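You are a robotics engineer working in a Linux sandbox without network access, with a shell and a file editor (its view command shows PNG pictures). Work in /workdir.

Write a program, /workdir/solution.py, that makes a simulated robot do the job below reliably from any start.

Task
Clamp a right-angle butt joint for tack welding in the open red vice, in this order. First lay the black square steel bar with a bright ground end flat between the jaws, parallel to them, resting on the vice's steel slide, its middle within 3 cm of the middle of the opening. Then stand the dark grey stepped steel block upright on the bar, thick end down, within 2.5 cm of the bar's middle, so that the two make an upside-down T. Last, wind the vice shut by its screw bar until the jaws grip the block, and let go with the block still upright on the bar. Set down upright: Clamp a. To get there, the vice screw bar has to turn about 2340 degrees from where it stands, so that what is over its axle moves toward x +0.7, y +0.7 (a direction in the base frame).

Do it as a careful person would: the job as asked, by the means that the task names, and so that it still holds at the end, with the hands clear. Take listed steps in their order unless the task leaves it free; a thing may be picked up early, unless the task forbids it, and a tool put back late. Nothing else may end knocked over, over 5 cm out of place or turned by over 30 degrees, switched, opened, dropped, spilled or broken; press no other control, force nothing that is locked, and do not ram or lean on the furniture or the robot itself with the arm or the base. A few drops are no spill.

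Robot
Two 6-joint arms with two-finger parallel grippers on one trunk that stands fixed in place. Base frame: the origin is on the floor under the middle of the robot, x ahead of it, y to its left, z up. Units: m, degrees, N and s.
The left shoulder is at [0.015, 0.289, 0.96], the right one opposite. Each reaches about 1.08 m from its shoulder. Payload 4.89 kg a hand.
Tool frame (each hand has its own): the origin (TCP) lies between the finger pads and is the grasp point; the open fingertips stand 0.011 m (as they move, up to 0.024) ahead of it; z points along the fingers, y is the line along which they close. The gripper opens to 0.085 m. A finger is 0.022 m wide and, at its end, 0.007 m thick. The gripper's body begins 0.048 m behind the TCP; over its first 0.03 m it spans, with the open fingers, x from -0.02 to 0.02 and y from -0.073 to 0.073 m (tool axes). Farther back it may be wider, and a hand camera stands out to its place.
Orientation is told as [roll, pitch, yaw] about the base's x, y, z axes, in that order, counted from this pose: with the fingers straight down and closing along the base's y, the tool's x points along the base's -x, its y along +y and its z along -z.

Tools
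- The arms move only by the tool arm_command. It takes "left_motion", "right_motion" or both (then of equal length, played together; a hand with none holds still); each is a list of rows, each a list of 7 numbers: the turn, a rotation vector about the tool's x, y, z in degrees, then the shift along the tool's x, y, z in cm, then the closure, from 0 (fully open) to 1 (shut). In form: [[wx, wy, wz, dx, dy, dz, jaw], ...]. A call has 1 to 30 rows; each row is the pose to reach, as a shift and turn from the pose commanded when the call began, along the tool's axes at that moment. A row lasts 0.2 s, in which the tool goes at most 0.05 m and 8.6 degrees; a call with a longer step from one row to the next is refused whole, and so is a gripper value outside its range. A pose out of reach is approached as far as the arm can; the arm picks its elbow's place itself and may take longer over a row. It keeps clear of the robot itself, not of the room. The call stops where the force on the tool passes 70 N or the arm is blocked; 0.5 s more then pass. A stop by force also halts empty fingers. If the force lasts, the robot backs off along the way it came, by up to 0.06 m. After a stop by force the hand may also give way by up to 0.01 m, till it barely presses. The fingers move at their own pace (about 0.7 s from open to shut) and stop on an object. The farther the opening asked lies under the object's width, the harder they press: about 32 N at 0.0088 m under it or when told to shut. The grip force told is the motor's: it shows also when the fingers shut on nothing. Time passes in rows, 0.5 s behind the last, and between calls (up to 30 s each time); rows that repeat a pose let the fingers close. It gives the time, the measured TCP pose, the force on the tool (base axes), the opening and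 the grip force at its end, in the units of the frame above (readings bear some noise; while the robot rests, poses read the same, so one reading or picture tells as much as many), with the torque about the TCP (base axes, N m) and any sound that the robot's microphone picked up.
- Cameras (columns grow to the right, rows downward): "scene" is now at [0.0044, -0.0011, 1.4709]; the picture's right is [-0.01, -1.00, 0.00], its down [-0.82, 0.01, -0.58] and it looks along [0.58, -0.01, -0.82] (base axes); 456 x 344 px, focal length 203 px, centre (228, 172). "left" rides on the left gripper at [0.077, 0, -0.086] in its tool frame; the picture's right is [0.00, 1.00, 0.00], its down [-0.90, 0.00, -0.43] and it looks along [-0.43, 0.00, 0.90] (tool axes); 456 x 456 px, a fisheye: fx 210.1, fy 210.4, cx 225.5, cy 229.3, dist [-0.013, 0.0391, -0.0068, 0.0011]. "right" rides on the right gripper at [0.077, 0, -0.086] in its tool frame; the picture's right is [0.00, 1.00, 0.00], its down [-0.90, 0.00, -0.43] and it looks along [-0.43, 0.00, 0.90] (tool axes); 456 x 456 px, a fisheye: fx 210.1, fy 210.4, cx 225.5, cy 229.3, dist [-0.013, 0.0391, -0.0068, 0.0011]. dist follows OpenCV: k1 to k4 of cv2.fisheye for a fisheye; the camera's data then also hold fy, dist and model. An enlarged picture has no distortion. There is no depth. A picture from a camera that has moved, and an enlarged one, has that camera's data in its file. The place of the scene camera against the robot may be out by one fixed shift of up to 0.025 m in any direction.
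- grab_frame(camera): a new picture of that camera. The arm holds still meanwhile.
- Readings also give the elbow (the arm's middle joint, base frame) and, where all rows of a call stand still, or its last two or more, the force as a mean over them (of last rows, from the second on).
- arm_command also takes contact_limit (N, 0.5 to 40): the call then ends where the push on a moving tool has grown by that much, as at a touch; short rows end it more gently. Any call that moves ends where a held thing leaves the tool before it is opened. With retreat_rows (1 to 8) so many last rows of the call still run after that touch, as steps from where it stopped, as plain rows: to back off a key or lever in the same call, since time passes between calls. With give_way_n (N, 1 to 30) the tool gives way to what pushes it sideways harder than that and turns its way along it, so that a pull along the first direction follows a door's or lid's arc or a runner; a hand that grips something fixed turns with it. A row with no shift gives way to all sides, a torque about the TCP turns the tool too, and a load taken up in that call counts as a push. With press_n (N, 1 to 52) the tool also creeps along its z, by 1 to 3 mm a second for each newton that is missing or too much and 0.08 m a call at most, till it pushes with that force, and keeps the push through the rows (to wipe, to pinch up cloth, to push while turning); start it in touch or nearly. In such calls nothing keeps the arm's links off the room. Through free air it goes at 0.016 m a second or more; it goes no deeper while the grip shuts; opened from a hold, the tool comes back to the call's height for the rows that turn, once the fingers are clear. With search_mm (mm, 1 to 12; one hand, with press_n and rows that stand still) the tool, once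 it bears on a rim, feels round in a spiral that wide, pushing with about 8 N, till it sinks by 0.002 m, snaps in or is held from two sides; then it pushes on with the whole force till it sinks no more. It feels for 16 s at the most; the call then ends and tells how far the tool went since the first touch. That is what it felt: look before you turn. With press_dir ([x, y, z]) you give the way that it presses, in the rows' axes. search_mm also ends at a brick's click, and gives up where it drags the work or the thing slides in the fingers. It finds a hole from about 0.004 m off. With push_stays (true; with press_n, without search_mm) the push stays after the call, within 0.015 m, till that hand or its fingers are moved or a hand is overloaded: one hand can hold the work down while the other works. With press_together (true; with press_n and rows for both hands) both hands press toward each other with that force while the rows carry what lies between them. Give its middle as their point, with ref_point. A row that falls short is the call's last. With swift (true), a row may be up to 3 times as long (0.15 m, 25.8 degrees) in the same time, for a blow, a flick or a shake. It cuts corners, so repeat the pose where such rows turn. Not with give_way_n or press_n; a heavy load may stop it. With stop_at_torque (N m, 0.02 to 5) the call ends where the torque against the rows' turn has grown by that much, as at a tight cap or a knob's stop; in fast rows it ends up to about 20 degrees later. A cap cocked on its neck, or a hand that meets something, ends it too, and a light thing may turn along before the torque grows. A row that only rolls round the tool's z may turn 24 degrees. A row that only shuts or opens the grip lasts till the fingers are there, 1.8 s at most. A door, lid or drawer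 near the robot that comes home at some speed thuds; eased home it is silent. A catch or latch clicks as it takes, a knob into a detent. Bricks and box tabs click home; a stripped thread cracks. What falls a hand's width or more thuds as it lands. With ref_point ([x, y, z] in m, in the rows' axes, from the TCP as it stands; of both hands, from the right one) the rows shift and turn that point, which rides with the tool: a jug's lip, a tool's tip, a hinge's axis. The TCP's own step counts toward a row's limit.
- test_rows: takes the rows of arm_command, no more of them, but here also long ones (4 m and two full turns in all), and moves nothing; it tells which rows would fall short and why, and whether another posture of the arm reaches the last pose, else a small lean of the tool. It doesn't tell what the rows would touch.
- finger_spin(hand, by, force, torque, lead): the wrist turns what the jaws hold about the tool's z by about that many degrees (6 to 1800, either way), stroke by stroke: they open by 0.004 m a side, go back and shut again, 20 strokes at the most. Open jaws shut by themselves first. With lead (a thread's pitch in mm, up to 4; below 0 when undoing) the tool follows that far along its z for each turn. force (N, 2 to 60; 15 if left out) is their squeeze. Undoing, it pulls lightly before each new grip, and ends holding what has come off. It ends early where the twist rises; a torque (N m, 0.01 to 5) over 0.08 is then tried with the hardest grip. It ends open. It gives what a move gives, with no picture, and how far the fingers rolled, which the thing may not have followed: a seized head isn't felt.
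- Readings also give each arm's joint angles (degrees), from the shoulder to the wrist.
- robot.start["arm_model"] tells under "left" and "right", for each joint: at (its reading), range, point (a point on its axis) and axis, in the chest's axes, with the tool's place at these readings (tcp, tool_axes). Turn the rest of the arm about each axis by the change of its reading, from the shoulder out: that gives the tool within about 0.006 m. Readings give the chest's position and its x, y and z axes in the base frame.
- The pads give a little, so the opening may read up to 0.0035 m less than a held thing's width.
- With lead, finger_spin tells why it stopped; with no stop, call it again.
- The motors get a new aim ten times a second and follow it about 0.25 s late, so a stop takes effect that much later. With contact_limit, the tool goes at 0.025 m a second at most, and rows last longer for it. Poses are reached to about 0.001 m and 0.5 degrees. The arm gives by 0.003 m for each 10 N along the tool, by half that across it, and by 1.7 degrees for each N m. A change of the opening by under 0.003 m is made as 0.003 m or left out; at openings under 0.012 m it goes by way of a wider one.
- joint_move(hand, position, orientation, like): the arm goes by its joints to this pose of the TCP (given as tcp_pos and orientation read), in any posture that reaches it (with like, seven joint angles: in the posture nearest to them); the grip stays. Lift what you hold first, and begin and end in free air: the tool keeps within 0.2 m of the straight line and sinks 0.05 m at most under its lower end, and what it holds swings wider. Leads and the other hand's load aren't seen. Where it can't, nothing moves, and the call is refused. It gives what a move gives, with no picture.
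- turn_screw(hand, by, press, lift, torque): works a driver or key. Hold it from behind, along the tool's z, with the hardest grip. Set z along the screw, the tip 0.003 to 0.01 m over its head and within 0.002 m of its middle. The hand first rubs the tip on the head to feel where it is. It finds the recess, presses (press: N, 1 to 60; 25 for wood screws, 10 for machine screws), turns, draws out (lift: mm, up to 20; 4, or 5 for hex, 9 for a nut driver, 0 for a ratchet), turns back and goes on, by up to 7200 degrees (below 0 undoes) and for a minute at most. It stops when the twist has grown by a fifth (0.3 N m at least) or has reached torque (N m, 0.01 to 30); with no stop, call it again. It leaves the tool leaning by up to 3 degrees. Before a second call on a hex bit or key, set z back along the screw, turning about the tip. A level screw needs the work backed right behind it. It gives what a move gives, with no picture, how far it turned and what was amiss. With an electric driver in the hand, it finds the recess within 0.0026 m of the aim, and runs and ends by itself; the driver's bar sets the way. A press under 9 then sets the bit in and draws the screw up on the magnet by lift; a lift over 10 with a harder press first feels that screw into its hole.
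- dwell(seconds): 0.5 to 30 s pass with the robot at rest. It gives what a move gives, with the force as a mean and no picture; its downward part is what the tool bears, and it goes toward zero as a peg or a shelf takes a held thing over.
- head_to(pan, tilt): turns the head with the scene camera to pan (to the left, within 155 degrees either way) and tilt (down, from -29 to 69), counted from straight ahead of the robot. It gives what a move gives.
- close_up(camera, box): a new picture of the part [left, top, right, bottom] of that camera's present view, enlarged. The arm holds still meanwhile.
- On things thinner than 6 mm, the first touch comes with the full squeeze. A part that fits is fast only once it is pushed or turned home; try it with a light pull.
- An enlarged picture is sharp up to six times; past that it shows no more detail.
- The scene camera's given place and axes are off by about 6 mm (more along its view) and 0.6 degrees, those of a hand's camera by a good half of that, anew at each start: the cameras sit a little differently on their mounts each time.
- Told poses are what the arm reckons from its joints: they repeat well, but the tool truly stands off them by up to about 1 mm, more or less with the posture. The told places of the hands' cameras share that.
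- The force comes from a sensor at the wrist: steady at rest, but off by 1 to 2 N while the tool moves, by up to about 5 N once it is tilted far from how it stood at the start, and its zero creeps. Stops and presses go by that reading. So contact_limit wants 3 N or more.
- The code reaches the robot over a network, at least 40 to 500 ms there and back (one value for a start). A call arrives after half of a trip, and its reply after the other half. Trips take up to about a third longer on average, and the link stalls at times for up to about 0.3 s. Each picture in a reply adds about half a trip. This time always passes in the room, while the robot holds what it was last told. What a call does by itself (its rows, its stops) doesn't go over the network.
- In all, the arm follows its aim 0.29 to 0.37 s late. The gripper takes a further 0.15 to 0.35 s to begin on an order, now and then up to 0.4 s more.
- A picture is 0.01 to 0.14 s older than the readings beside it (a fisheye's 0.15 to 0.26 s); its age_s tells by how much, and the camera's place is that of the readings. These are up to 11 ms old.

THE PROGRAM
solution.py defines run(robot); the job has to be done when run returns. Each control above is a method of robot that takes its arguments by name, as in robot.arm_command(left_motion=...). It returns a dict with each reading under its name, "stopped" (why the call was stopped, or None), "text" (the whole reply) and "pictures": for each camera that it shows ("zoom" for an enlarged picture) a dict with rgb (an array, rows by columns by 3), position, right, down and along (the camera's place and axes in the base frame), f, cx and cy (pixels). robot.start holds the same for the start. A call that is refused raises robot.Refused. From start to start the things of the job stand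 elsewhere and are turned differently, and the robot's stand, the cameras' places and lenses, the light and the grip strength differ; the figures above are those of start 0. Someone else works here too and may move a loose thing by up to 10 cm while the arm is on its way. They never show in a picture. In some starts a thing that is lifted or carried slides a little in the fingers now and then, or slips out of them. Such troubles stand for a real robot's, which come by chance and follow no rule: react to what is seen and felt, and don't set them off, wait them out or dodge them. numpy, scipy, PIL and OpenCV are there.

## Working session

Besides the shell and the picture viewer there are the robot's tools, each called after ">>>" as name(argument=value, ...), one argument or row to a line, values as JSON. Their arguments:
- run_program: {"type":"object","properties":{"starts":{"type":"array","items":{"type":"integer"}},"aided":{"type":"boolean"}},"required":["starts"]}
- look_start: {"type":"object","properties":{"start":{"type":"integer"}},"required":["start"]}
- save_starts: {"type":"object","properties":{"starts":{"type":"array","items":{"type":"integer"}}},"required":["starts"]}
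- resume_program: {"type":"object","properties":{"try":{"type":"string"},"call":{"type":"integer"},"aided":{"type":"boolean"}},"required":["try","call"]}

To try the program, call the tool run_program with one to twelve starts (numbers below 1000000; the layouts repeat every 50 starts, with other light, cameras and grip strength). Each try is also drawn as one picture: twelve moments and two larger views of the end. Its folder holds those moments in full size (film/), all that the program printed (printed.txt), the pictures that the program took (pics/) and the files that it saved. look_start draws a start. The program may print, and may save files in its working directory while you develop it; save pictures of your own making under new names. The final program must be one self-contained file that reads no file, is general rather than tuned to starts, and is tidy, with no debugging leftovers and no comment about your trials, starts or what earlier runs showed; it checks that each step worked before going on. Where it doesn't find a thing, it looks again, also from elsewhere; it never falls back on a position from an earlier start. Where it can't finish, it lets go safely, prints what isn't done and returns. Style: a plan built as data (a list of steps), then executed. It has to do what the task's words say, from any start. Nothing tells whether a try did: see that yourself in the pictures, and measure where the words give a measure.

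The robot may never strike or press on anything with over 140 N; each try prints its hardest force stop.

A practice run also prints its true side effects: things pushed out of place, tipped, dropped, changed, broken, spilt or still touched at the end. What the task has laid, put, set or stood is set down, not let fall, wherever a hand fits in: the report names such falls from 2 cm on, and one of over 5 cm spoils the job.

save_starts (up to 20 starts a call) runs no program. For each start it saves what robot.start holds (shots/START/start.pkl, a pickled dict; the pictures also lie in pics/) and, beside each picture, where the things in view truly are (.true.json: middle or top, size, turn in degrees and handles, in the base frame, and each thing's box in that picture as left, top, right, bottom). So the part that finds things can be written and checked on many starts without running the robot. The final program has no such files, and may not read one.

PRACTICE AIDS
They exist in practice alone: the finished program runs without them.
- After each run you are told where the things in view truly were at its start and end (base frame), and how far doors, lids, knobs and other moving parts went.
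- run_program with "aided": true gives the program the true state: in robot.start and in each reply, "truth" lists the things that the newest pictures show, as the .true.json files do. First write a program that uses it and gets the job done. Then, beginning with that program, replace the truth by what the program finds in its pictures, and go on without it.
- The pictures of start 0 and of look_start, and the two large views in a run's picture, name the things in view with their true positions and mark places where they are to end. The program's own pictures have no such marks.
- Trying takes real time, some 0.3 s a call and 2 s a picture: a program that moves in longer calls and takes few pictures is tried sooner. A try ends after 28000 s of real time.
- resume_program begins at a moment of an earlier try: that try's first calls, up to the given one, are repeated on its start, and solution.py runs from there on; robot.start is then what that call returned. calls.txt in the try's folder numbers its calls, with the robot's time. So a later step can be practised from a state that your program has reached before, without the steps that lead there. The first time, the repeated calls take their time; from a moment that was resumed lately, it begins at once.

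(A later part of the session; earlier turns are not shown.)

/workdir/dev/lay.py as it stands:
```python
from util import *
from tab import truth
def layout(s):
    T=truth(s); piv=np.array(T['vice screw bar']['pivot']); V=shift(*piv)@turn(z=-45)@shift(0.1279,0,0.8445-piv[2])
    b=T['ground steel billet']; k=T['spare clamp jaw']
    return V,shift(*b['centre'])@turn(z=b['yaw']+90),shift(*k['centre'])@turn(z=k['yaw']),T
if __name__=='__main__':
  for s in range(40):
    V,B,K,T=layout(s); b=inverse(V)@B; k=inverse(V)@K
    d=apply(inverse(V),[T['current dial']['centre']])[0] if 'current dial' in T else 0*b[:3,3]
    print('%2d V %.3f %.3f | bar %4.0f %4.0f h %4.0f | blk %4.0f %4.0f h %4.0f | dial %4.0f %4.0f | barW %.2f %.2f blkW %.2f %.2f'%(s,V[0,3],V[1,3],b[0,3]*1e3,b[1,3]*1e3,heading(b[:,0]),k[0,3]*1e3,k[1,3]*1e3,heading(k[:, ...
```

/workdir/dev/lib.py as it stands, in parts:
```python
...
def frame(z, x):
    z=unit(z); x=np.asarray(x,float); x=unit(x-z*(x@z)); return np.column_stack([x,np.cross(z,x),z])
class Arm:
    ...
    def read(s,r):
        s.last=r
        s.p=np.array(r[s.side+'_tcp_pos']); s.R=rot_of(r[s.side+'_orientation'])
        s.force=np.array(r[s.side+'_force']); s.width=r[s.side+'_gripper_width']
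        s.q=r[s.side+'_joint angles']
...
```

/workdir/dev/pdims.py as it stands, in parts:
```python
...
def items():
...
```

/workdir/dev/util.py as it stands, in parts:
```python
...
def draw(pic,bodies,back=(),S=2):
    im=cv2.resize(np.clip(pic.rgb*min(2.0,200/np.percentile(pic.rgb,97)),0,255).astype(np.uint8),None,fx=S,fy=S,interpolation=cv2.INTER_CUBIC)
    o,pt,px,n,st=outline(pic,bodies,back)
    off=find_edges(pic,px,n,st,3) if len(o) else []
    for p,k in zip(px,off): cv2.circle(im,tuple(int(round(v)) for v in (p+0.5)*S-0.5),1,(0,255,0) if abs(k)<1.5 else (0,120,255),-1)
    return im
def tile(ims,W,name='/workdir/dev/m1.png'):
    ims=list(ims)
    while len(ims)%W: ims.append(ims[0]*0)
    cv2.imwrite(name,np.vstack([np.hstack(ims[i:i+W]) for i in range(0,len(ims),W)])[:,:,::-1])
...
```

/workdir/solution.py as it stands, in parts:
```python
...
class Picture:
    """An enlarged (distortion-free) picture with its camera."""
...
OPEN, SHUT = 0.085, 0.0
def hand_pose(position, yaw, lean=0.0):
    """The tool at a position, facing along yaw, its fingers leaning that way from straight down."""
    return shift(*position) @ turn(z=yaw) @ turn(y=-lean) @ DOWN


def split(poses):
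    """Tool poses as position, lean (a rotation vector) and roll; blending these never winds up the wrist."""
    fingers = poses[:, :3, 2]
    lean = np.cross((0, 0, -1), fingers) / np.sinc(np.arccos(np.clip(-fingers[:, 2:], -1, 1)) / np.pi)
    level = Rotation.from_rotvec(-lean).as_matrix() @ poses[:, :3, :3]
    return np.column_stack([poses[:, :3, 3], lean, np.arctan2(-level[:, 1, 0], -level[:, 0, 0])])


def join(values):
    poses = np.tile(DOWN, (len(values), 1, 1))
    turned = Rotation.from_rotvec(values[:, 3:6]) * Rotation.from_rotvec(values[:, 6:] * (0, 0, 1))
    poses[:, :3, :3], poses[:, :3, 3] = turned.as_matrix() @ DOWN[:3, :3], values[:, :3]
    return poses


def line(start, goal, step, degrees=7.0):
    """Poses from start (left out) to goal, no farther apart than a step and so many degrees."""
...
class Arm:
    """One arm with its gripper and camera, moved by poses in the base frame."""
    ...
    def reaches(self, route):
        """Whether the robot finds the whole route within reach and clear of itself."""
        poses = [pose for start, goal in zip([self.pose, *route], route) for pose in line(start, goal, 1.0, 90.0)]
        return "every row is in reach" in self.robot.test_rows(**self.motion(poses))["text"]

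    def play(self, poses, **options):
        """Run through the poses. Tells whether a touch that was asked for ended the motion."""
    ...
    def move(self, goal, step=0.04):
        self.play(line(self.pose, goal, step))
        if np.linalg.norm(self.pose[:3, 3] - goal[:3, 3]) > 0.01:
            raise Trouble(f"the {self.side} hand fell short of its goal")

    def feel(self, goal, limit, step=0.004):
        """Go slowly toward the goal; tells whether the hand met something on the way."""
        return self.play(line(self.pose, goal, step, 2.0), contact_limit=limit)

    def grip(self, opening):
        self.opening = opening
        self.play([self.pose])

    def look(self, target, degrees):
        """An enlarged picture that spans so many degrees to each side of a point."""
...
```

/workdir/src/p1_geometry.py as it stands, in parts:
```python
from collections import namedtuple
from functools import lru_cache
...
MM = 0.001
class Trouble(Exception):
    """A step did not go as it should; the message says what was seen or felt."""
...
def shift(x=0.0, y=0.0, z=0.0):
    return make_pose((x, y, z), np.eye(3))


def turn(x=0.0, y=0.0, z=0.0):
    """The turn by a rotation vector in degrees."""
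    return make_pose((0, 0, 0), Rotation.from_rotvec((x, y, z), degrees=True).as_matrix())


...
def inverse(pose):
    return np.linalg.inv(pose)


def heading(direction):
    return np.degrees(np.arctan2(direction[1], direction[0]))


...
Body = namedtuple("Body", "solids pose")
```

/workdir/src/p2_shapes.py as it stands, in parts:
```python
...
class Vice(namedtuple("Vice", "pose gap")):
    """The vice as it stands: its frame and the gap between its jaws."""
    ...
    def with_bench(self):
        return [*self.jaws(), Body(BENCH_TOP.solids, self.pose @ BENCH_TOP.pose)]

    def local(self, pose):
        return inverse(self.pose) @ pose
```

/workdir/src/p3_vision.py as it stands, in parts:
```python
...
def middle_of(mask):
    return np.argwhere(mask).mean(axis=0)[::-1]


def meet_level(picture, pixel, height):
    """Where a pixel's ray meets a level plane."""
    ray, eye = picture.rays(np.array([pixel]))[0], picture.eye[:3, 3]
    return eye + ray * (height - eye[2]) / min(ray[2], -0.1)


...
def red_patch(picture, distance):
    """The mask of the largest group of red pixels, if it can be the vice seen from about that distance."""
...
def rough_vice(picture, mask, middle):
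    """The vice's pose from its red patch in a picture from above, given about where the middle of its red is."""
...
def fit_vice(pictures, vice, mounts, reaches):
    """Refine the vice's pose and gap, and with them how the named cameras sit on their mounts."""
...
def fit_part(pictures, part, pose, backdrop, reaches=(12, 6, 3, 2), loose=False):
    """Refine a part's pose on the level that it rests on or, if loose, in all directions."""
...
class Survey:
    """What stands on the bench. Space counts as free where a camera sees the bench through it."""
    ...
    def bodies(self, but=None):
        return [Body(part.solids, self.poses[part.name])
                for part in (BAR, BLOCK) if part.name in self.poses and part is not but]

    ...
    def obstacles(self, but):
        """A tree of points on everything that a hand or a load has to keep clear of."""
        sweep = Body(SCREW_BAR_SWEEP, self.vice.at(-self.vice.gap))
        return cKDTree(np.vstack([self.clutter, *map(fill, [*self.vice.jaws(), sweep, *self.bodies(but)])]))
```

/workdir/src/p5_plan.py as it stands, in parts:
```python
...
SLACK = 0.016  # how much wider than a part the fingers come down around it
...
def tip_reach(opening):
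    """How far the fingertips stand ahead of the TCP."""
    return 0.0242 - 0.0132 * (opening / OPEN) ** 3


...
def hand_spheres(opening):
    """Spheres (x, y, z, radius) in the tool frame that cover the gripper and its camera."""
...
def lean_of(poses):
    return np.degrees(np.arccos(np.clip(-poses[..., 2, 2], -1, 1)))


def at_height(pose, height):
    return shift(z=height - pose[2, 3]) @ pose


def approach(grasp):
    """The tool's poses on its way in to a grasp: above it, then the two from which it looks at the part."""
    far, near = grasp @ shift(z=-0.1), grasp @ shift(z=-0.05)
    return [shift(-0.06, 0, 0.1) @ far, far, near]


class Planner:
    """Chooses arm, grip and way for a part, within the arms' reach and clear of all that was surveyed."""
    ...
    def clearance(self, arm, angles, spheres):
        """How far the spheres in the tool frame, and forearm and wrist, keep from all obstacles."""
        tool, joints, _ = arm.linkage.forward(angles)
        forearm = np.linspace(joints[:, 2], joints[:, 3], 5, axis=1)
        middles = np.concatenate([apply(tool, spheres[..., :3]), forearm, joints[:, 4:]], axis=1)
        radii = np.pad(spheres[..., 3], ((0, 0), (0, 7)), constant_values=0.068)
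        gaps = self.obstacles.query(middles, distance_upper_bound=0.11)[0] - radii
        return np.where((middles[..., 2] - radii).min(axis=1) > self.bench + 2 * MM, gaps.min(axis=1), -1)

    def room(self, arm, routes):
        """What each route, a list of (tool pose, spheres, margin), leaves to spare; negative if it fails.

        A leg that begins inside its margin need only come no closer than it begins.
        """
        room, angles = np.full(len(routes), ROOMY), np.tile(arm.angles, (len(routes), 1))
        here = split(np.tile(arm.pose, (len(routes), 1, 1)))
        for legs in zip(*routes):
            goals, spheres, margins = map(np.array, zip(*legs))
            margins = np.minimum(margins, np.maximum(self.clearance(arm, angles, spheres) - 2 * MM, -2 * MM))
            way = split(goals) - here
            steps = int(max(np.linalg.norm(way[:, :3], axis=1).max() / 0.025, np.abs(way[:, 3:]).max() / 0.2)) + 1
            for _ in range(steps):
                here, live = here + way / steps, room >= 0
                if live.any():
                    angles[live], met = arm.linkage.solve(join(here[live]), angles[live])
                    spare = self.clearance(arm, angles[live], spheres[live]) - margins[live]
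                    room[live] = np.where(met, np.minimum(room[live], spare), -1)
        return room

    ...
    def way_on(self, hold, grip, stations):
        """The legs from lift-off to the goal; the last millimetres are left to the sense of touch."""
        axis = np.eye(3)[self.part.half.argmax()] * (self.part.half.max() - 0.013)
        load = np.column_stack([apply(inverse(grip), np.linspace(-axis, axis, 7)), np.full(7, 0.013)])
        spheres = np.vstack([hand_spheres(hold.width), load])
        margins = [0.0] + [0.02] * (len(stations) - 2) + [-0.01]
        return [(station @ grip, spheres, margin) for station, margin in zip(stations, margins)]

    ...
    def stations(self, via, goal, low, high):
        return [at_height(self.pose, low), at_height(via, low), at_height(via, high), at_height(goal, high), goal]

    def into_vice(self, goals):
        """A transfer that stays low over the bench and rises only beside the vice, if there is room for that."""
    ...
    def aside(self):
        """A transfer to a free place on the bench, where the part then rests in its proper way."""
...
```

```bash
cd /workdir && python - <<'E'
p='src/p5_plan.py'; s=open(p).read()
s=s.replace('''        """How far the spheres in the tool frame, and forearm and wrist, keep from all obstacles."""''','''        """How far the spheres in the tool frame (a load's first), the forearm and the wrist keep from obstacles."""''')
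s=s.replace('''        return np.where((middles[..., 2] - radii).min(axis=1) > self.bench + 2 * MM, gaps.min(axis=1), -1)''','''        lowest = (middles[..., 2] - radii)[:, -len(hand_spheres(OPEN)) - 7:].min(axis=1)
        return np.where(lowest > self.bench + 2 * MM, gaps.min(axis=1), -1)''')
s=s.replace('''np.linspace(-axis, axis, 7)), np.full(7, 0.013)])
        spheres = np.vstack([hand_spheres(hold.width), load])
        margins = [0.0] + [0.02] * (len(stations) - 2) + [-0.01]''','''np.linspace(-axis, axis, 5)), np.full(5, 0.021)])
        spheres = np.vstack([load, hand_spheres(hold.width)])
        margins = [0.0] + [0.012] * (len(stations) - 2) + [-0.012]''')
s=s.replace('''np.maximum(self.clearance(arm, angles, spheres) - 2 * MM, -2 * MM))''','''np.maximum(self.clearance(arm, angles, spheres) - 2 * MM, -0.008))''')
open(p,'w').write(s)
E
cat > src/p6_job.py <<'E'


# --------------------------------------------------------------------------- the job

PARKED = {"left": hand_pose((0.38, 0.52, 1.13), 0), "right": hand_pose((0.38, -0.52, 1.13), 0)}
HEAD_VIEWS = ((0, 48), (-35, 48), (35, 48), (0, 25), (-70, 45), (70, 45))  # pan, tilt
VICE_VIEWS = ((90, 0), (90, 28), (0, 0), (-90, 0), (-90, 28))  # heading and lean in the vice's frame
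JAW_VIEWS = (((90, 0), (0, 20)), ((-90, 15), (30, 0)))  # a first round of looks, and a second from elsewhere
BENCH_VIEWS = (  # arm, the spot looked at, heading, lean; again in two rounds
    (("right", (0.16, 0.0), 0, 15), ("right", (0.22, 0.15), 90, 10),
     ("left", (0.15, 0.24), 10, 20), ("left", (0.15, 0.45), 30, 25)),
    (("left", (0.08, 0.35), 90, 20), ("left", (0.08, 0.15), -60, 10),
     ("right", (0.12, 0.25), 60, 15), ("right", (0.15, -0.03), 60, 0)))

# The slide carries both parts along with the moving jaw, so they go this far from its face.
BAR_FROM_JAW, BLOCK_FROM_JAW = 17.5 * MM, 21 * MM
BAR_Z = SLIDE_Z + BAR.half[2]
BLOCK_Z = BAR_Z + BAR.half[2] + BLOCK.half[2]
GAP_ON_BLOCK = 2 * BLOCK.half[0]

# The shut fingers turn the screw bar like a peg: its radius, its depth before the moving jaw, its way of leaning.
PEG_RADIUS, PEG_X, PEG_AXES = 56 * MM, -65.5 * MM, turn(x=-43) @ hand_pose((0, 0, 0), 0, 59)


def off_axis(direction):
    """How many degrees a direction is turned from the x axis, either way along it."""
    return (heading(direction) + 90) % 180 - 90


class Job:
    """What is known of the work, with the actions and the checks that the plan is made of."""

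    def __init__(self, robot):
        self.robot = robot
        self.arms = {side: Arm(robot, side) for side in PARKED}
        self.vice, self.calibrated = None, False
        self.survey = None
        self.in_vice = {}  # by name, the parts' poses in the vice's frame
        self.wound_tight = False

    # ---- keeping the arms out of the way

    def park(self, arm):
        if not np.allclose(arm.pose, PARKED[arm.side], atol=0.02):
            if arm.pose[2, 3] < 1.0:
                arm.play(line(arm.pose, shift(z=0.06) @ arm.pose, 0.02))
                arm.play(line(arm.pose, at_height(shift(-0.06) @ arm.pose, max(1.0, arm.pose[2, 3])), 0.04))
            arm.opening = OPEN
            arm.move(PARKED[arm.side])

    def use(self, side):
        """One arm, with the other parked."""
        for arm in self.arms.values():
            if arm.side != side:
                self.park(arm)
        return self.arms[side]

    def clear_hands(self):
        for arm in sorted(self.arms.values(), key=lambda arm: arm.pose[2, 3]):
            self.park(arm)

    # ---- looking

    def views(self, side, target, angles, distance, degrees):
        """Pictures of a point in the vice's frame from those of the headings and leans that the arm reaches."""
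        arm, pictures = self.use(side), []
        for yaw, lean in angles:
            pose = self.vice.pose @ hand_pose(target, yaw, lean) @ shift(z=-distance)
            if arm.reaches([pose]):
                arm.opening = OPEN
                arm.move(pose)
                pictures.append(arm.look(self.vice.at(*target)[:3, 3], degrees))
        return pictures

    def find_vice(self):
        self.clear_hands()
        for pan, tilt in HEAD_VIEWS:
            self.robot.head_to(pan=pan, tilt=tilt)
            scene = Picture(self.robot.grab_frame(camera="scene")["pictures"]["scene"], "scene")
            mask = red_patch(scene, 1.0)
            if mask is None:
                continue
            middle = meet_level(scene, middle_of(mask), 0.8)
            for side, yaw in (("left", 0), ("right", 30)):
                arm, above = self.use(side), hand_pose(middle + (0, 0, 0.31), yaw)
                if arm.reaches([above]):
                    arm.move(above)
                    picture = arm.look(middle, 34)
                    mask = red_patch(picture, 0.4)
                    if mask is not None:
                        vice, _, support = rough_vice(picture, mask, meet_level(picture, middle_of(mask), 0.8))
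                        if support > 0.7:
                            self.vice = vice
                            return
            self.clear_hands()
        raise Trouble("the vice is not to be seen")

    def calibrate(self):
        """Measure the vice closely, and on it how each hand's camera sits."""
        sides = ("left", "right")
        pictures = [picture for side in sides for picture in self.views(side, (-0.015, 0, -0.02), VICE_VIEWS, 0.17, 29)]
        vice, mounts, support = fit_vice(pictures, self.vice, sides, (10, 6, 3, 2))
        if support < 0.6:
            self.vice = None
            raise Trouble("from close by, the vice is not where it seemed to be")
        self.vice, self.calibrated = vice, True
        for side, mount in mounts.items():
            self.arms[side].mount = mount

    def survey_bench(self, part):
        pictures = []
        for views in BENCH_VIEWS:
            for side, spot, *angles in views:
                pictures += self.views(side, (*spot, BENCH_Z), [angles], 0.37, 36)
            survey = Survey(pictures, self.vice, [other for other in (BAR, BLOCK) if other.name not in self.in_vice])
            if part.name in survey.poses:
                self.survey = survey
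                return
        raise Trouble(f"the {part.name} is not to be seen on the bench")

    def find_in_vice(self, pictures, part, height, yaws, backdrop):
        """A part's pose between the jaws, in the vice's frame; None if it is not seen there."""
        places = product(np.arange(-self.vice.gap + 0.016, -0.012, 0.01), (0, -0.02, 0.02), yaws)
        fits = [fit_part(pictures, part, self.vice.at(x, y, height) @ turn(z=yaw), backdrop, (8, 4, 2))
                for x, y, yaw in places]
        pose = max(fits, key=lambda fit: fit[1])[0]
        pose, support = fit_part(pictures, part, pose, backdrop, (4, 3, 2), loose=True)
        return self.vice.local(pose) if support > 0.6 else None

    def inspect(self, *expected):
        """Look between the jaws, a second time from elsewhere if an expected part is not seen."""
        pictures = []
        for angles in JAW_VIEWS:
            pictures += self.views("left", (-self.vice.gap / 2, 0, -0.01), angles, 0.16, 27)
            block = self.find_in_vice(pictures, BLOCK, BLOCK_Z, (0, 180), self.vice.with_bench())
            cover = [] if block is None else [Body(BLOCK.solids, self.vice.pose @ block)]
            bar = self.find_in_vice(pictures, BAR, BAR_Z, (90, -90), self.vice.with_bench() + cover)
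            self.in_vice = {name: pose for name, pose in (("bar", bar), ("block", block)) if pose is not None}
            if all(part.name in self.in_vice for part in expected):
                return

    # ---- picking up and setting down

    def pick(self, part, transfer):
        """Take a part from the bench, after two close looks that it is still where it was seen."""
        arm, pose = self.use(transfer.arm.side), self.survey.poses[part.name]
        backdrop = self.vice.with_bench() + self.survey.bodies(but=part)
        arm.move(approach(pose @ transfer.grip)[0])
        for stage in (1, 2):
            arm.move(approach(pose @ transfer.grip)[stage], 0.025)
            seen, support = fit_part([arm.look(pose[:3, 3], 27)], part, pose, backdrop, (8, 4, 2))
            if support < 0.7 or np.linalg.norm(seen[:3, 3] - pose[:3, 3]) > 0.012:
                raise Trouble(f"the {part.name} is not where it was seen")
            pose = seen
        grasp = pose @ transfer.grip
        arm.move(approach(grasp)[2])
        arm.grip(transfer.hold.width + SLACK)
        if arm.feel(grasp, 6):
            raise Trouble(f"the fingers met something on their way to the {part.name}")
        arm.grip(SHUT)
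        if abs(arm.width - transfer.hold.width) > 0.003:
            arm.grip(transfer.hold.width + SLACK)
            raise Trouble(f"the fingers did not close squarely on the {part.name}")

    def lower(self, arm, place):
        """Lower the load till something bears it; tells how far above its place that is."""
        touched = arm.pose[2, 3] > place[2, 3] + 0.01 and arm.feel(shift(z=0.008) @ place, 4)
        if not touched and not arm.feel(shift(z=-0.01) @ place, 4, MM):
            raise Trouble("the load met nothing to stand on")
        return arm.pose[2, 3] - place[2, 3]

    def let_go(self, arm, opening):
        arm.move(shift(z=-1.5 * MM) @ arm.pose)
        arm.grip(opening)
        arm.play(line(arm.pose, shift(z=0.05) @ arm.pose, 0.012))

    def carry(self, part, transfer, opening, early):
        """Take a part to its goal. If it bears on something more than early above that, it goes back on the bench."""
        self.pick(part, transfer)
        arm, passed = transfer.arm, [transfer.arm.pose]
        *way, place = (station @ transfer.grip for station in transfer.stations)
        try:
            for pose in (at_height(arm.pose, way[0][2, 3]), *way[1:]):
                arm.move(pose, 0.02)
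                passed.append(pose)
                if arm.width < 0.015:
                    raise Trouble("the fingers are empty")
            if self.lower(arm, place) > early:
                raise Trouble(f"the {part.name} met something above its place")
        except Trouble:
            if arm.width > 0.015:
                for pose in passed[:2:-1]:
                    arm.move(pose, 0.02)
                self.lower(arm, at_height(arm.pose, passed[0][2, 3]))
                self.let_go(arm, transfer.hold.width + SLACK)
            raise
        self.let_go(arm, opening)

    def fetch(self, part, goals, opening, early):
        """Bring a part into the vice; where no grip serves for that, it or its neighbour is first set aside."""
        if self.survey is None or part.name not in self.survey.poses:
            self.survey_bench(part)
        arms, poses = list(self.arms.values()), self.survey.poses
        for _ in range(4):
            self.clear_hands()
            transfer = Planner(arms, self.survey, part).into_vice(goals)
            if transfer:
                self.carry(part, transfer, opening, early)
                del poses[part.name]
                return
            for moved in (part, *(other for other in (BLOCK,) if other is not part and other.name in poses)):
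                transfer = Planner(arms, self.survey, moved).aside()
                if transfer:
                    self.carry(moved, transfer, transfer.hold.width + SLACK, 0.04)
                    poses[moved.name] = transfer.stations[-1]
                    break
            else:
                break
        raise Trouble(f"no hand gets at the {part.name}")

    # ---- the steps

    def lay_bar(self):
        self.fetch(BAR, [self.vice.at(-self.vice.gap / 2, 0, BAR_Z) @ turn(z=yaw) for yaw in (90, -90)], 0.039, 0.012)
        self.inspect(BAR)

    def draw_bar(self):
        """Press on the bar with the shut fingertips and draw it along the slide toward the moving jaw."""
        arm, bar = self.use("left"), self.in_vice["bar"]
        top = BAR_Z + BAR.half[2] + tip_reach(SHUT)
        start = self.vice.pose @ hand_pose((*bar[:2, 3], top), 0)
        end = self.vice.pose @ hand_pose((BAR_FROM_JAW - self.vice.gap, 0, top), off_axis(bar[:3, 1]) * -1)
        arm.opening = SHUT
        arm.move(shift(z=0.07) @ start)
        arm.move(shift(z=0.03) @ start, 0.02)
        if abs(self.lower(arm, start)) > 0.005:
            raise Trouble("the fingertips did not meet the top of the bar")
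        way = [arm.pose] * 5 + line(arm.pose, at_height(end, arm.pose[2, 3]), MM, 1.0)
        for first in range(0, len(way), 30):
            arm.play([at_height(pose, arm.pose[2, 3]) for pose in way[first:first + 30]], press_n=12)
        arm.move(shift(z=0.08) @ arm.pose, 0.015)
        self.inspect(BAR)

    def stand_block(self):
        x, y = self.in_vice["bar"][:2, 3]
        place = self.vice.at(max(x, BLOCK_FROM_JAW - self.vice.gap), y, BLOCK_Z)
        self.fetch(BLOCK, [place @ turn(z=yaw) for yaw in (0, 180)], 0.06, 0.025)
        self.inspect(BAR, BLOCK)

    def wind(self):
        """Crank the screw bar round with the shut fingers till the jaws resist."""
        arm, gap = self.use("left"), self.vice.gap

        def peg(angle, back=0.0):
            advance = THREAD_PITCH * max(0, angle - first - 40) / 360
            y, z = PEG_RADIUS * np.sin(np.radians(angle)), PEG_RADIUS * np.cos(np.radians(angle))
            return self.vice.at(PEG_X - gap + advance - back, y, AXLE_Z + z) @ PEG_AXES @ shift(z=-tip_reach(SHUT))

        first = -30
        arm.opening = SHUT
        arm.move(shift(z=0.17) @ peg(first, 0.07))
        for first in (-30, 15):
            arm.move(peg(first, 0.05))
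            if not arm.feel(peg(first), 8):
                break
            arm.move(peg(first, 0.05))
        else:
            raise Trouble("the fingers do not get in beside the screw bar")
        try:
            last = first + 360 * (gap - GAP_ON_BLOCK) / THREAD_PITCH + 450
            self.wound_tight = arm.play([peg(angle) for angle in np.arange(first + 5, last, 5)], contact_limit=15)
        finally:
            x, y, z = self.vice.local(arm.pose @ shift(z=tip_reach(SHUT)))[:3, 3]
            self.vice = Vice(self.vice.pose, max(PEG_X - x, GAP_ON_BLOCK))
            backward = self.vice.pose[:3, :3] @ (0, AXLE_Z - z, y) / PEG_RADIUS
            arm.move(shift(*0.008 * backward) @ arm.pose, 0.004)
            arm.move(shift(*-0.085 * self.vice.pose[:3, 0]) @ arm.pose, 0.02)
            arm.move(at_height(arm.pose, self.vice.pose[2, 3] + 0.15))
        self.inspect(BAR, BLOCK)

    # ---- the checks

    def vice_found(self):
        return self.vice is not None

    def cameras_calibrated(self):
        return self.calibrated

    def bar_lies(self):
        bar = self.in_vice.get("bar")
        return (bar is not None and abs(bar[2, 0]) < 0.07 and abs(bar[2, 3] - BAR_Z) < 0.004
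                and abs(off_axis(bar[:3, 1])) < 15 and np.hypot(bar[0, 3] + self.vice.gap / 2, bar[1, 3]) < 0.04)

    def bar_drawn(self):
        bar = self.in_vice["bar"]
        return "block" in self.in_vice or (bar[0, 3] + self.vice.gap < BAR_FROM_JAW + 0.005 and abs(bar[1, 3]) < 0.01
                                           and abs(off_axis(bar[:3, 1])) < 5)

    def block_stands(self):
        block, bar = self.in_vice.get("block"), self.in_vice["bar"]
        return (block is not None and block[2, 2] > 0.995 and abs(block[2, 3] - BLOCK_Z) < 0.004
                and np.linalg.norm((block - bar)[:2, 3]) < 0.02)

    def block_clamped(self):
        return self.wound_tight and self.vice.gap < GAP_ON_BLOCK + 0.004


Step = namedtuple("Step", "name action check tries")
PLAN = [
    Step("find the vice", Job.find_vice, Job.vice_found, 3),
    Step("measure the vice and the cameras", Job.calibrate, Job.cameras_calibrated, 3),
    Step("lay the bar on the slide", Job.lay_bar, Job.bar_lies, 8),
    Step("draw the bar to the moving jaw", Job.draw_bar, Job.bar_drawn, 4),
    Step("stand the block on the bar", Job.stand_block, Job.block_stands, 8),
    Step("wind the vice shut on the block", Job.wind, Job.block_clamped, 3),
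]


def run(robot):
    job, tries = Job(robot), Counter()
    while True:
        step = next((step for step in PLAN if not step.check(job)), None)
        if step is None or tries[step] == step.tries:
            break
        tries[step] += 1
        print(step.name)
        try:
            step.action(job)
        except (Trouble, robot.Refused) as trouble:
            print(f"  {trouble}")
            job.survey = None
            job.clear_hands()
            if job.calibrated:
                job.inspect()
    job.clear_hands()
    print("The joint is clamped." if step is None else "Not done: " + "; ".join(s.name for s in PLAN[PLAN.index(step):]))
E
sed -i 's/^from collections import namedtuple$/from collections import Counter, namedtuple/' src/p1_geometry.py
cat > dev/hooks.py <<'E'


# ======== dev hooks
import pickle as _pk
np.set_printoptions(suppress=True,linewidth=200)
_R={}
class _Rec:
    def __init__(s,r): s.r=r; s.start=r.start; s.Refused=r.Refused; s.last=r.start; s.n=0
    def __getattr__(s,n):
        f=getattr(s.r,n)
        def g(**k):
            r=f(**k); s.n+=1
            if 'time_s' in r: s.last=r
            if n=='close_up': _R['shots'].append((s.n,k['camera'],r['pictures']['zoom'],r.get('truth')))
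            if n=='test_rows' and 'every row is in reach' not in r['text']: print('   #test_rows',r['text'][:160].replace('\n',' '))
            return r
        return g
def _p(pose): return '(%.1f,%.1f,%.1f h%.0f t%.0f)'%(*pose[:3,3]*1e3,heading(pose[:3,0]),np.degrees(np.arccos(np.clip(pose[2,2],-1,1))))
def _t(): return '   #t%.0f c%d'%(_R['r'].last['time_s'],_R['r'].n)
def _wrap(o,name,after):
    f=getattr(o,name) if o else globals()[name]
    def g(*a,**k):
        r=f(*a,**k); after(r,*a,**k); return r
    setattr(o,name,g) if o else globals().__setitem__(name,g)
_wrap(Job,'inspect',lambda r,j,*a,**k:print(_t(),'inspect gap %.1f'%(j.vice.gap*1e3),{n:_p(p) for n,p in j.in_vice.items()}))
_wrap(Job,'survey_bench',lambda r,j,*a:print(_t(),'survey',len(j.survey.pictures),{n:_p(j.vice.local(p)) for n,p in j.survey.poses.items()}))
_wrap(Job,'lower',lambda r,j,A,p:print(_t(),'lower %.1f'%(r*1e3),A.force,A.width))
_wrap(Job,'pick',lambda r,j,part,t:print(_t(),'picked',part.name,t.arm.width,_R['r'].last[t.arm.side+'_finger_force']))
_wrap(None,'fit_vice',lambda r,pics,v,m,re:m and (print(_t(),'vice',len(pics),_p(r[0].pose),'gap %.1f sup %.2f'%(r[0].gap*1e3,r[2])),_R.update(cal=(r[0].pose,r[0].gap,r[1]))))
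def _fp(r,pics,part,pose,back,reaches=None,loose=False):
    import sys
    f=sys._getframe(2).f_code.co_name
    if f=='pick' or (loose and f=='find_in_vice'): print(_t(),f,part.name,'d',((r[0]-pose)[:3,3]*1e3).round(1),'sup %.2f'%r[1])
_wrap(None,'fit_part',_fp)
def _ch(t,P,*a):
    if not t: return print(_t(),'plan',P.part.name,'none')
    g=P.pose@t.grip; L=P.vice.local
    print(_t(),'plan %s %s h%.0f lean%.0f hold(%.0f,%.0f,%.0f,t%d) via(%.0f,%.0f) hi%.0f goal(%.0f,%.0f) c%.0f'%(P.part.name,t.arm.side,np.degrees(split(L(g)[None])[0,6]),lean_of(g),t.hold.frame[0,3]*1e3,t.hold.width*1e3,t.hold.depth*1e3,t.hold.tilt,*L(t.stations[1])[:2,3]*1e3,(t.stations[2][2,3]-t.stations[1][2,3])*1e3,*L(t.stations[-1])[:2,3]*1e3,t.cost))
_wrap(Planner,'choose',_ch)
_play=Arm.play
def _pl(A,poses,**k):
    try: return _play(A,poses,**k)
    except Trouble:
        print(_t(),'STOP at',_p(inverse(_R['cal'][0])@A.pose) if 'cal' in _R else '',A.force,A.width); raise
Arm.play=_pl
_run=run
def run(robot):
    _R.update(r=_Rec(robot),shots=[])
    try: _run(_R['r'])
    finally:
        print(_t(),'end')
        _pk.dump({'cal':_R.get('cal'),'shots':_R['shots']},open('data.pkl','wb'))
E
cat > dev/build.sh <<'E'
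#!/bin/bash
cd /workdir && cat src/p*.py > solution.py && if [ "$1" = dev ]; then cat dev/hooks.py >> solution.py; fi; python -m py_compile solution.py && rm -rf __pycache__ && wc -l solution.py
E
chmod +x dev/build.sh; dev/build.sh dev; cd dev; OMP_NUM_THREADS=1 python t6.py 11 22
```

```text
1186 solution.py
11 | ASIDE bar: r h-90 lean25 hold(0,33,6,t0) via(162,372) hi0 goal(240,60) c13 | bar: r h-90 lean0 hold(0,33,-5,t0) via(210,30) hi140 goal(-36,0) c-10 | block: l h75 lean0 hold(0,36,0,t0) via(90,150) hi140 goal(-50,0) c-4 22s
22 | ASIDE bar: r h-90 lean0 hold(-34,33,-5,t0) via(67,320) hi0 goal(150,180) c56 | bar: r h180 lean0 hold(0,33,-5,t0) via(90,150) hi140 goal(-36,0) c-7 | block: l h20 lean8 hold(0,36,0,t0) via(90,150) hi140 goal(-50,0) c4 36s
```

>>> run_program(
  starts=[10,3],
  aided=true,
)

```text
start 10: the program ran to its end; ended at 414 s after 181 calls; force stops 0; side effects: none; picture: runs/011_start10/film.png
truly, at the start (base frame, m): ground steel billet middle [0.762, -0.178, 0.736], turned -45.0 degrees; vice jaw middle [0.473, -0.077, 0.79], slid to 0.07 (shut 0.0, open 0.08); spare clamp jaw middle [0.655, -0.027, 0.763], turned -165.0 degrees; vice screw bar middle [0.421, -0.025, 0.766], turned to 4200.0 degrees (shut 0.0, open 200.0); current dial middle [0.775, -0.407, 0.83], turned to 0.0 degrees (shut 0.0, open 180.0); welder power switch middle [0.846, -0.336, 0.83], turned to 0.0 degrees (shut 0.0, open 90.0); hand welding shield middle [0.955, -0.53, 1.039], turned -135.0 degrees
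truly, at the end (base frame, m): ground steel billet middle [0.513, -0.117, 0.798], turned -45.0 degrees; vice jaw middle [0.502, -0.106, 0.79], slid to 0.0295 (shut 0.0, open 0.08); spare clamp jaw middle [0.512, -0.115, 0.858], turned 135.0 degrees; vice screw bar middle [0.449, -0.053, 0.766], turned to 1770.4 degrees (shut 0.0, open 200.0)
truly, parts that move: vice jaw slides from 0 (shut) to 80 (open) mm: 70 at the start, 29.5 to 70 on the way, 29.5 at the end; vice screw bar turns from 0 (shut) to 200 (open) degrees: 4200 at the start, 1770.4 to 4200 on the way, 1770.4 at the end; current dial turns from 0 (shut) to 180 (open) degrees: 0 at the start, 0 to 0 on the way, 0 at the end; welder power switch turns from 0 (shut) to 90 (open) degrees: 0 at the start, 0 to 0 on the way, 0 at the end; welding tool arm slides from 0 (shut) to 68 (open) mm: -0 at the start, -0 to -0 on the way, -0 at the end; welding arm outer link turns from 0 (shut) to -200 (open) degrees: 0 at the start, 0 to 0 on the way, 0 at the end; torch trigger slides from 0 (shut) to 6 (open) mm: -0 at the start, -0 to -0 on the way, -0 at the end
find the vice
measure the vice and the cameras
   #t67 c51 vice 10 (522.6,-126.6,845.8 h-45 t0) gap 71.6 sup 0.85
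lay the bar on the slide
   #t93 c68 survey 4 {'block': '(22.8,163.7,-81.0 h-120 t0)', 'bar': '(206.1,132.4,-108.0 h90 t0)'}
   #t104 c70 plan bar right h-90 lean0 hold(0,33,-5,t0) via(120,150) hi139 goal(-36,0) c-11
   #t119 c74 pick bar d [-1.1  0.2  0. ] sup 0.92
   #t122 c77 pick bar d [-0.1 -0.4  0. ] sup 0.90
   #t130 c81 picked bar 0.0326 35.9
   #t147 c87 lower 1.1 [-0.1  0.  -5.9] 0.0326
   #t172 c101 find_in_vice block d [ 0.  -0.4  0.1] sup 0.49
   #t172 c101 find_in_vice bar d [ 0.   0.  -0.3] sup 0.81
   #t172 c101 inspect gap 71.6 {'bar': '(-35.0,1.9,-46.8 h90 t1)'}
draw the bar to the moving jaw
   #t182 c105 lower -1.4 [-0.3 -0.2  0.5] 0.0
   #t201 c115 find_in_vice block d [ 0.2 -0.2  0.1] sup 0.43
   #t201 c115 find_in_vice bar d [ 0.2  0.  -0.7] sup 0.89
   #t201 c115 inspect gap 71.6 {'bar': '(-53.2,0.4,-47.2 h90 t1)'}
stand the block on the bar
   #t209 c119 plan block left h60 lean0 hold(0,36,0,t0) via(90,150) hi139 goal(-51,0) c-9
   #t222 c123 pick block d [ 0.3 -0.5  0. ] sup 0.98
   #t226 c126 pick block d [-0.1  0.   0. ] sup 0.98
   #t233 c130 picked block 0.0358 35.4
   #t250 c136 lower 1.0 [-0.5 -0.3 -5.3] 0.0358
   #t265 c147 find_in_vice block d [-1.3  1.2  1.5] sup 0.78
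   #t265 c147 find_in_vice bar d [ 0.1 -0.  -0.7] sup 0.84
   #t265 c147 inspect gap 71.6 {'bar': '(-53.3,0.4,-47.2 h90 t1)', 'block': '(-52.3,0.5,15.0 h-180 t0)'}
wind the vice shut on the block
   #t406 c178 find_in_vice block d [-0.2  0.2  0.3] sup 0.76
   #t406 c178 find_in_vice bar d [ 0.2 -0.  -0.6] sup 0.88
   #t406 c178 inspect gap 31.1 {'bar': '(-12.7,0.2,-47.1 h90 t1)', 'block': '(-16.0,0.2,13.8 h179 t0)'}
The joint is clamped.
   #t414 c181 end

start 3: the program ran to its end; ended at 411 s after 181 calls; force stops 0; side effects: none; picture: runs/011_start3/film.png
truly, at the start (base frame, m): ground steel billet middle [0.868, -0.121, 0.736], turned -45.0 degrees; vice jaw middle [0.544, -0.077, 0.79], slid to 0.07 (shut 0.0, open 0.08); spare clamp jaw middle [0.745, -0.04, 0.763], turned -128.0 degrees; vice screw bar middle [0.491, -0.025, 0.766], turned to 4200.0 degrees (shut 0.0, open 200.0)
truly, at the end (base frame, m): ground steel billet middle [0.585, -0.117, 0.798], turned -45.0 degrees; vice jaw middle [0.573, -0.106, 0.79], slid to 0.0295 (shut 0.0, open 0.08); spare clamp jaw middle [0.583, -0.115, 0.858], turned -45.0 degrees; vice screw bar middle [0.52, -0.053, 0.766], turned to 1770.4 degrees (shut 0.0, open 200.0)
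truly, parts that move: vice jaw slides from 0 (shut) to 80 (open) mm: 70 at the start, 29.5 to 70 on the way, 29.5 at the end; vice screw bar turns from 0 (shut) to 200 (open) degrees: 4200 at the start, 1770.4 to 4200 on the way, 1770.4 at the end; current dial turns from 0 (shut) to 180 (open) degrees: 0 at the start, 0 to 0 on the way, 0 at the end; welder power switch turns from 0 (shut) to 90 (open) degrees: 0 at the start, 0 to 0 on the way, 0 at the end; welding tool arm slides from 0 (shut) to 68 (open) mm: -0 at the start, -0 to -0 on the way, -0 at the end; welding arm outer link turns from 0 (shut) to -200 (open) degrees: 0 at the start, 0 to 0 on the way, 0 at the end; torch trigger slides from 0 (shut) to 6 (open) mm: -0 at the start, -0 to -0 on the way, -0 at the end
find the vice
measure the vice and the cameras
   #t67 c51 vice 10 (593.7,-126.5,845.5 h-45 t0) gap 71.6 sup 0.89
lay the bar on the slide
   #t92 c68 survey 4 {'bar': '(189.7,198.9,-108.0 h90 t0)', 'block': '(45.5,168.8,-81.0 h-84 t0)'}
   #t104 c70 plan bar right h90 lean0 hold(0,33,-5,t0) via(150,150) hi139 goal(-36,-0) c-10
   #t118 c74 pick bar d [ 0.  -0.3  0. ] sup 0.98
   #t122 c77 pick bar d [0.  0.1 0. ] sup 0.98
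   #t130 c81 picked bar 0.0328 39.7
   #t147 c87 lower 1.0 [-0.6  1.4 -6. ] 0.0328
   #t170 c101 find_in_vice block d [ 0.2  0.4 -0.2] sup 0.47
   #t170 c101 find_in_vice bar d [-0.1  0.   0.3] sup 0.85
   #t170 c101 inspect gap 71.6 {'bar': '(-35.2,-0.7,-46.2 h90 t1)'}
draw the bar to the moving jaw
   #t179 c105 lower -0.8 [-0.1  0.5  1.4] 0.0
   #t197 c115 find_in_vice block d [-0.7 -0.5  0.1] sup 0.39
   #t197 c115 find_in_vice bar d [ 0.1 -0.  -0.1] sup 0.89
   #t197 c115 inspect gap 71.6 {'bar': '(-53.0,0.2,-46.6 h90 t1)'}
stand the block on the bar
   #t206 c119 plan block left h-84 lean0 hold(0,36,0,t0) via(90,150) hi139 goal(-51,0) c-8
   #t219 c123 pick block d [-0.4 -0.6  0. ] sup 0.98
   #t222 c126 pick block d [0.2 0.1 0. ] sup 0.99
   #t230 c130 picked block 0.036 39.6
   #t247 c136 lower 0.7 [ 0.   0.1 -4.2] 0.036
   #t262 c147 find_in_vice block d [-0.   0.1 -0.2] sup 0.79
   #t262 c147 find_in_vice bar d [ 0.1 -0.1 -0.6] sup 0.82
   #t262 c147 inspect gap 71.6 {'bar': '(-51.9,-0.1,-47.1 h88 t1)', 'block': '(-52.8,0.0,13.3 h0 t0)'}
wind the vice shut on the block
   #t403 c178 find_in_vice block d [-0.6  1.2  1.2] sup 0.70
   #t403 c178 find_in_vice bar d [-0.2  0.2  0.3] sup 0.83
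   #t403 c178 inspect gap 32.1 {'bar': '(-13.0,0.4,-46.2 h90 t1)', 'block': '(-16.9,0.6,14.7 h1 t0)'}
The joint is clamped.
   #t411 c181 end
```

View /workdir/runs/011_start10/film.png

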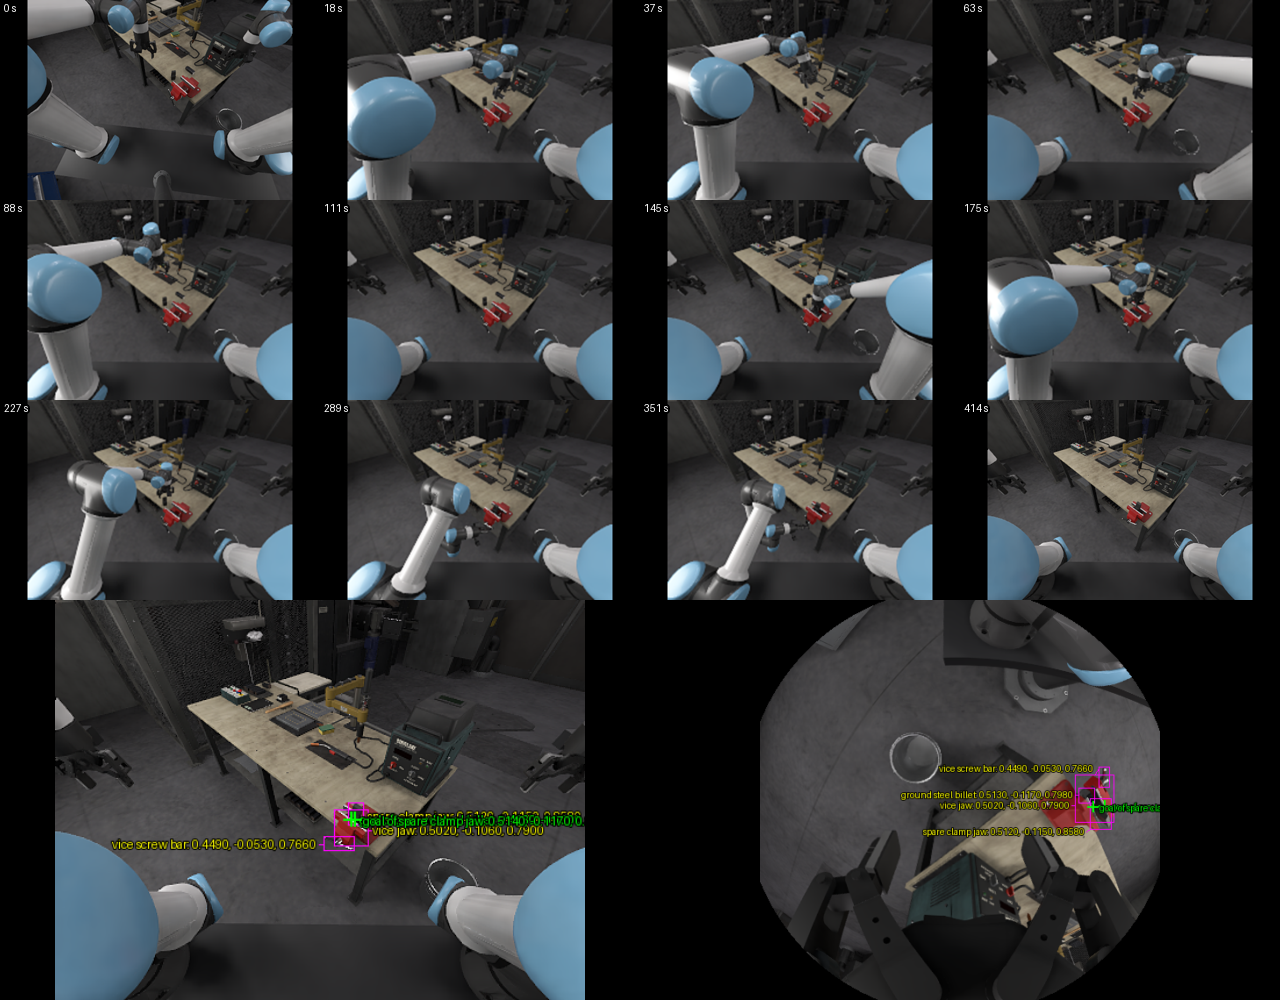

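```bash
cd /workdir/dev && cat > rp.py <<'E'
from util import *
def load(run):
    D=pickle.load(open(glob.glob(f'/workdir/runs/{run}/data.pkl')[0],'rb')); V,gap,M=D['cal']; P={}
    for n,cam,shot,tr in D['shots']:
        p=Picture(shot,cam); p.eye=p.told@M[cam]; p.truth={t['name']:t for t in tr or []}; P[n]=p
    return Vice(V,gap),P
def raw(p,S=1): return cv2.resize(np.clip(p.rgb*min(2.5,220/np.percentile(p.rgb,97)),0,255).astype(np.uint8),(456*S,456*S))
if __name__=='__main__':
    v,P=load(sys.argv[1]); print(list(P))
    if len(sys.argv)>2: tile([raw(P[int(n)]) for n in sys.argv[2:]],min(3,len(sys.argv)-2))
E
python rp.py 011_start10; python rp.py 011_start10 95 101 143 147 174 178 2>&1 | tail -1
```

```text
[8, 12, 16, 20, 24, 28, 35, 39, 43, 47, 51, 55, 59, 64, 68, 74, 77, 97, 101, 111, 115, 123, 126, 143, 147, 174, 178]
KeyError: 95
```

```bash
cd /workdir/dev && cat > t8.py <<'E'
from rp import *
v,P=load('011_start3')
ims=[]
for n,gap,bx,kx in ((111,.0716,-.053,None),(115,.0716,-.053,None),(143,.0716,-.052,-.0528),(147,.0716,-.052,-.0528),(174,.031,-.013,-.0165),(178,.031,-.013,-.0165)):
    w=Vice(v.pose,gap); B=[Body(BAR.solids,w.at(bx,0,BAR_Z)@turn(z=90))]
    if kx: B=[Body(BLOCK.solids,w.at(kx,0,BLOCK_Z))]+B
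    ims.append(draw(P[n],B,w.with_bench(),1))
tile(ims,3)
E
python t8.py
```

```text
(no output)
```

View /workdir/dev/m1.png

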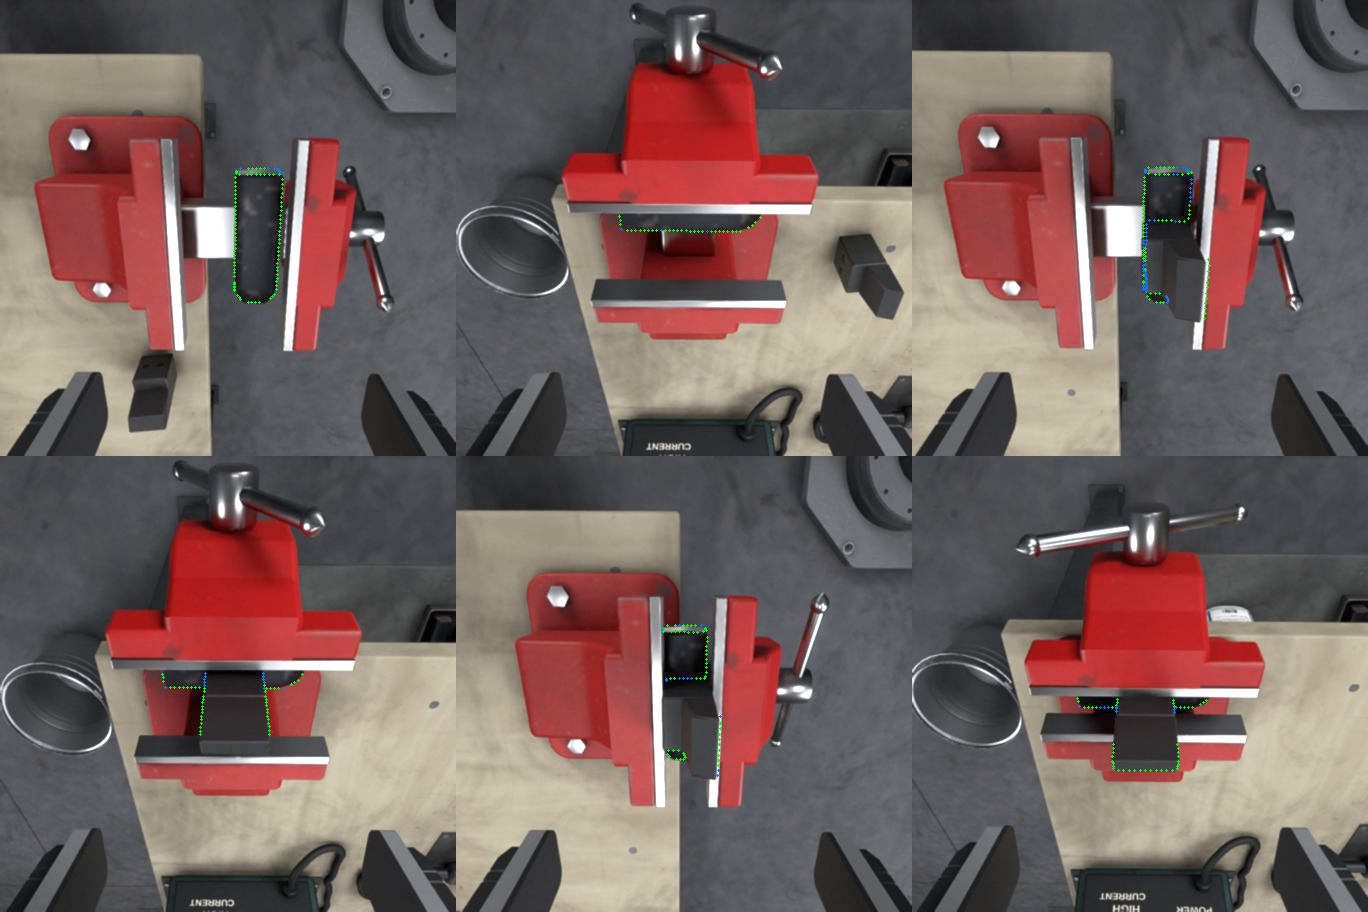

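```bash
cd /workdir && python - <<'E'
p='src/p6_job.py'; s=open(p).read()
s=s.replace("JAW_VIEWS = (((90, 0), (0, 20)), ((-90, 15), (30, 0)))","JAW_VIEWS = (((90, 0), (50, 30), (-10, 32)), ((-90, 15), (20, 10)))")
open(p,'w').write(s)
p='dev/hooks.py'; s=open(p).read()
s=s.replace("_R={}\n","_R={}\nimport builtins as _b\ndef print(*a):\n    with open('log.txt','a') as f: _b.print(*a,file=f)\n    if a[0].startswith(('The joint','Not done')) or (a[0].startswith('  ') and '#' not in a[0]): _b.print(*a)\n",1)
open(p,'w').write(s)
E
dev/build.sh dev
```

```text
1190 solution.py
```

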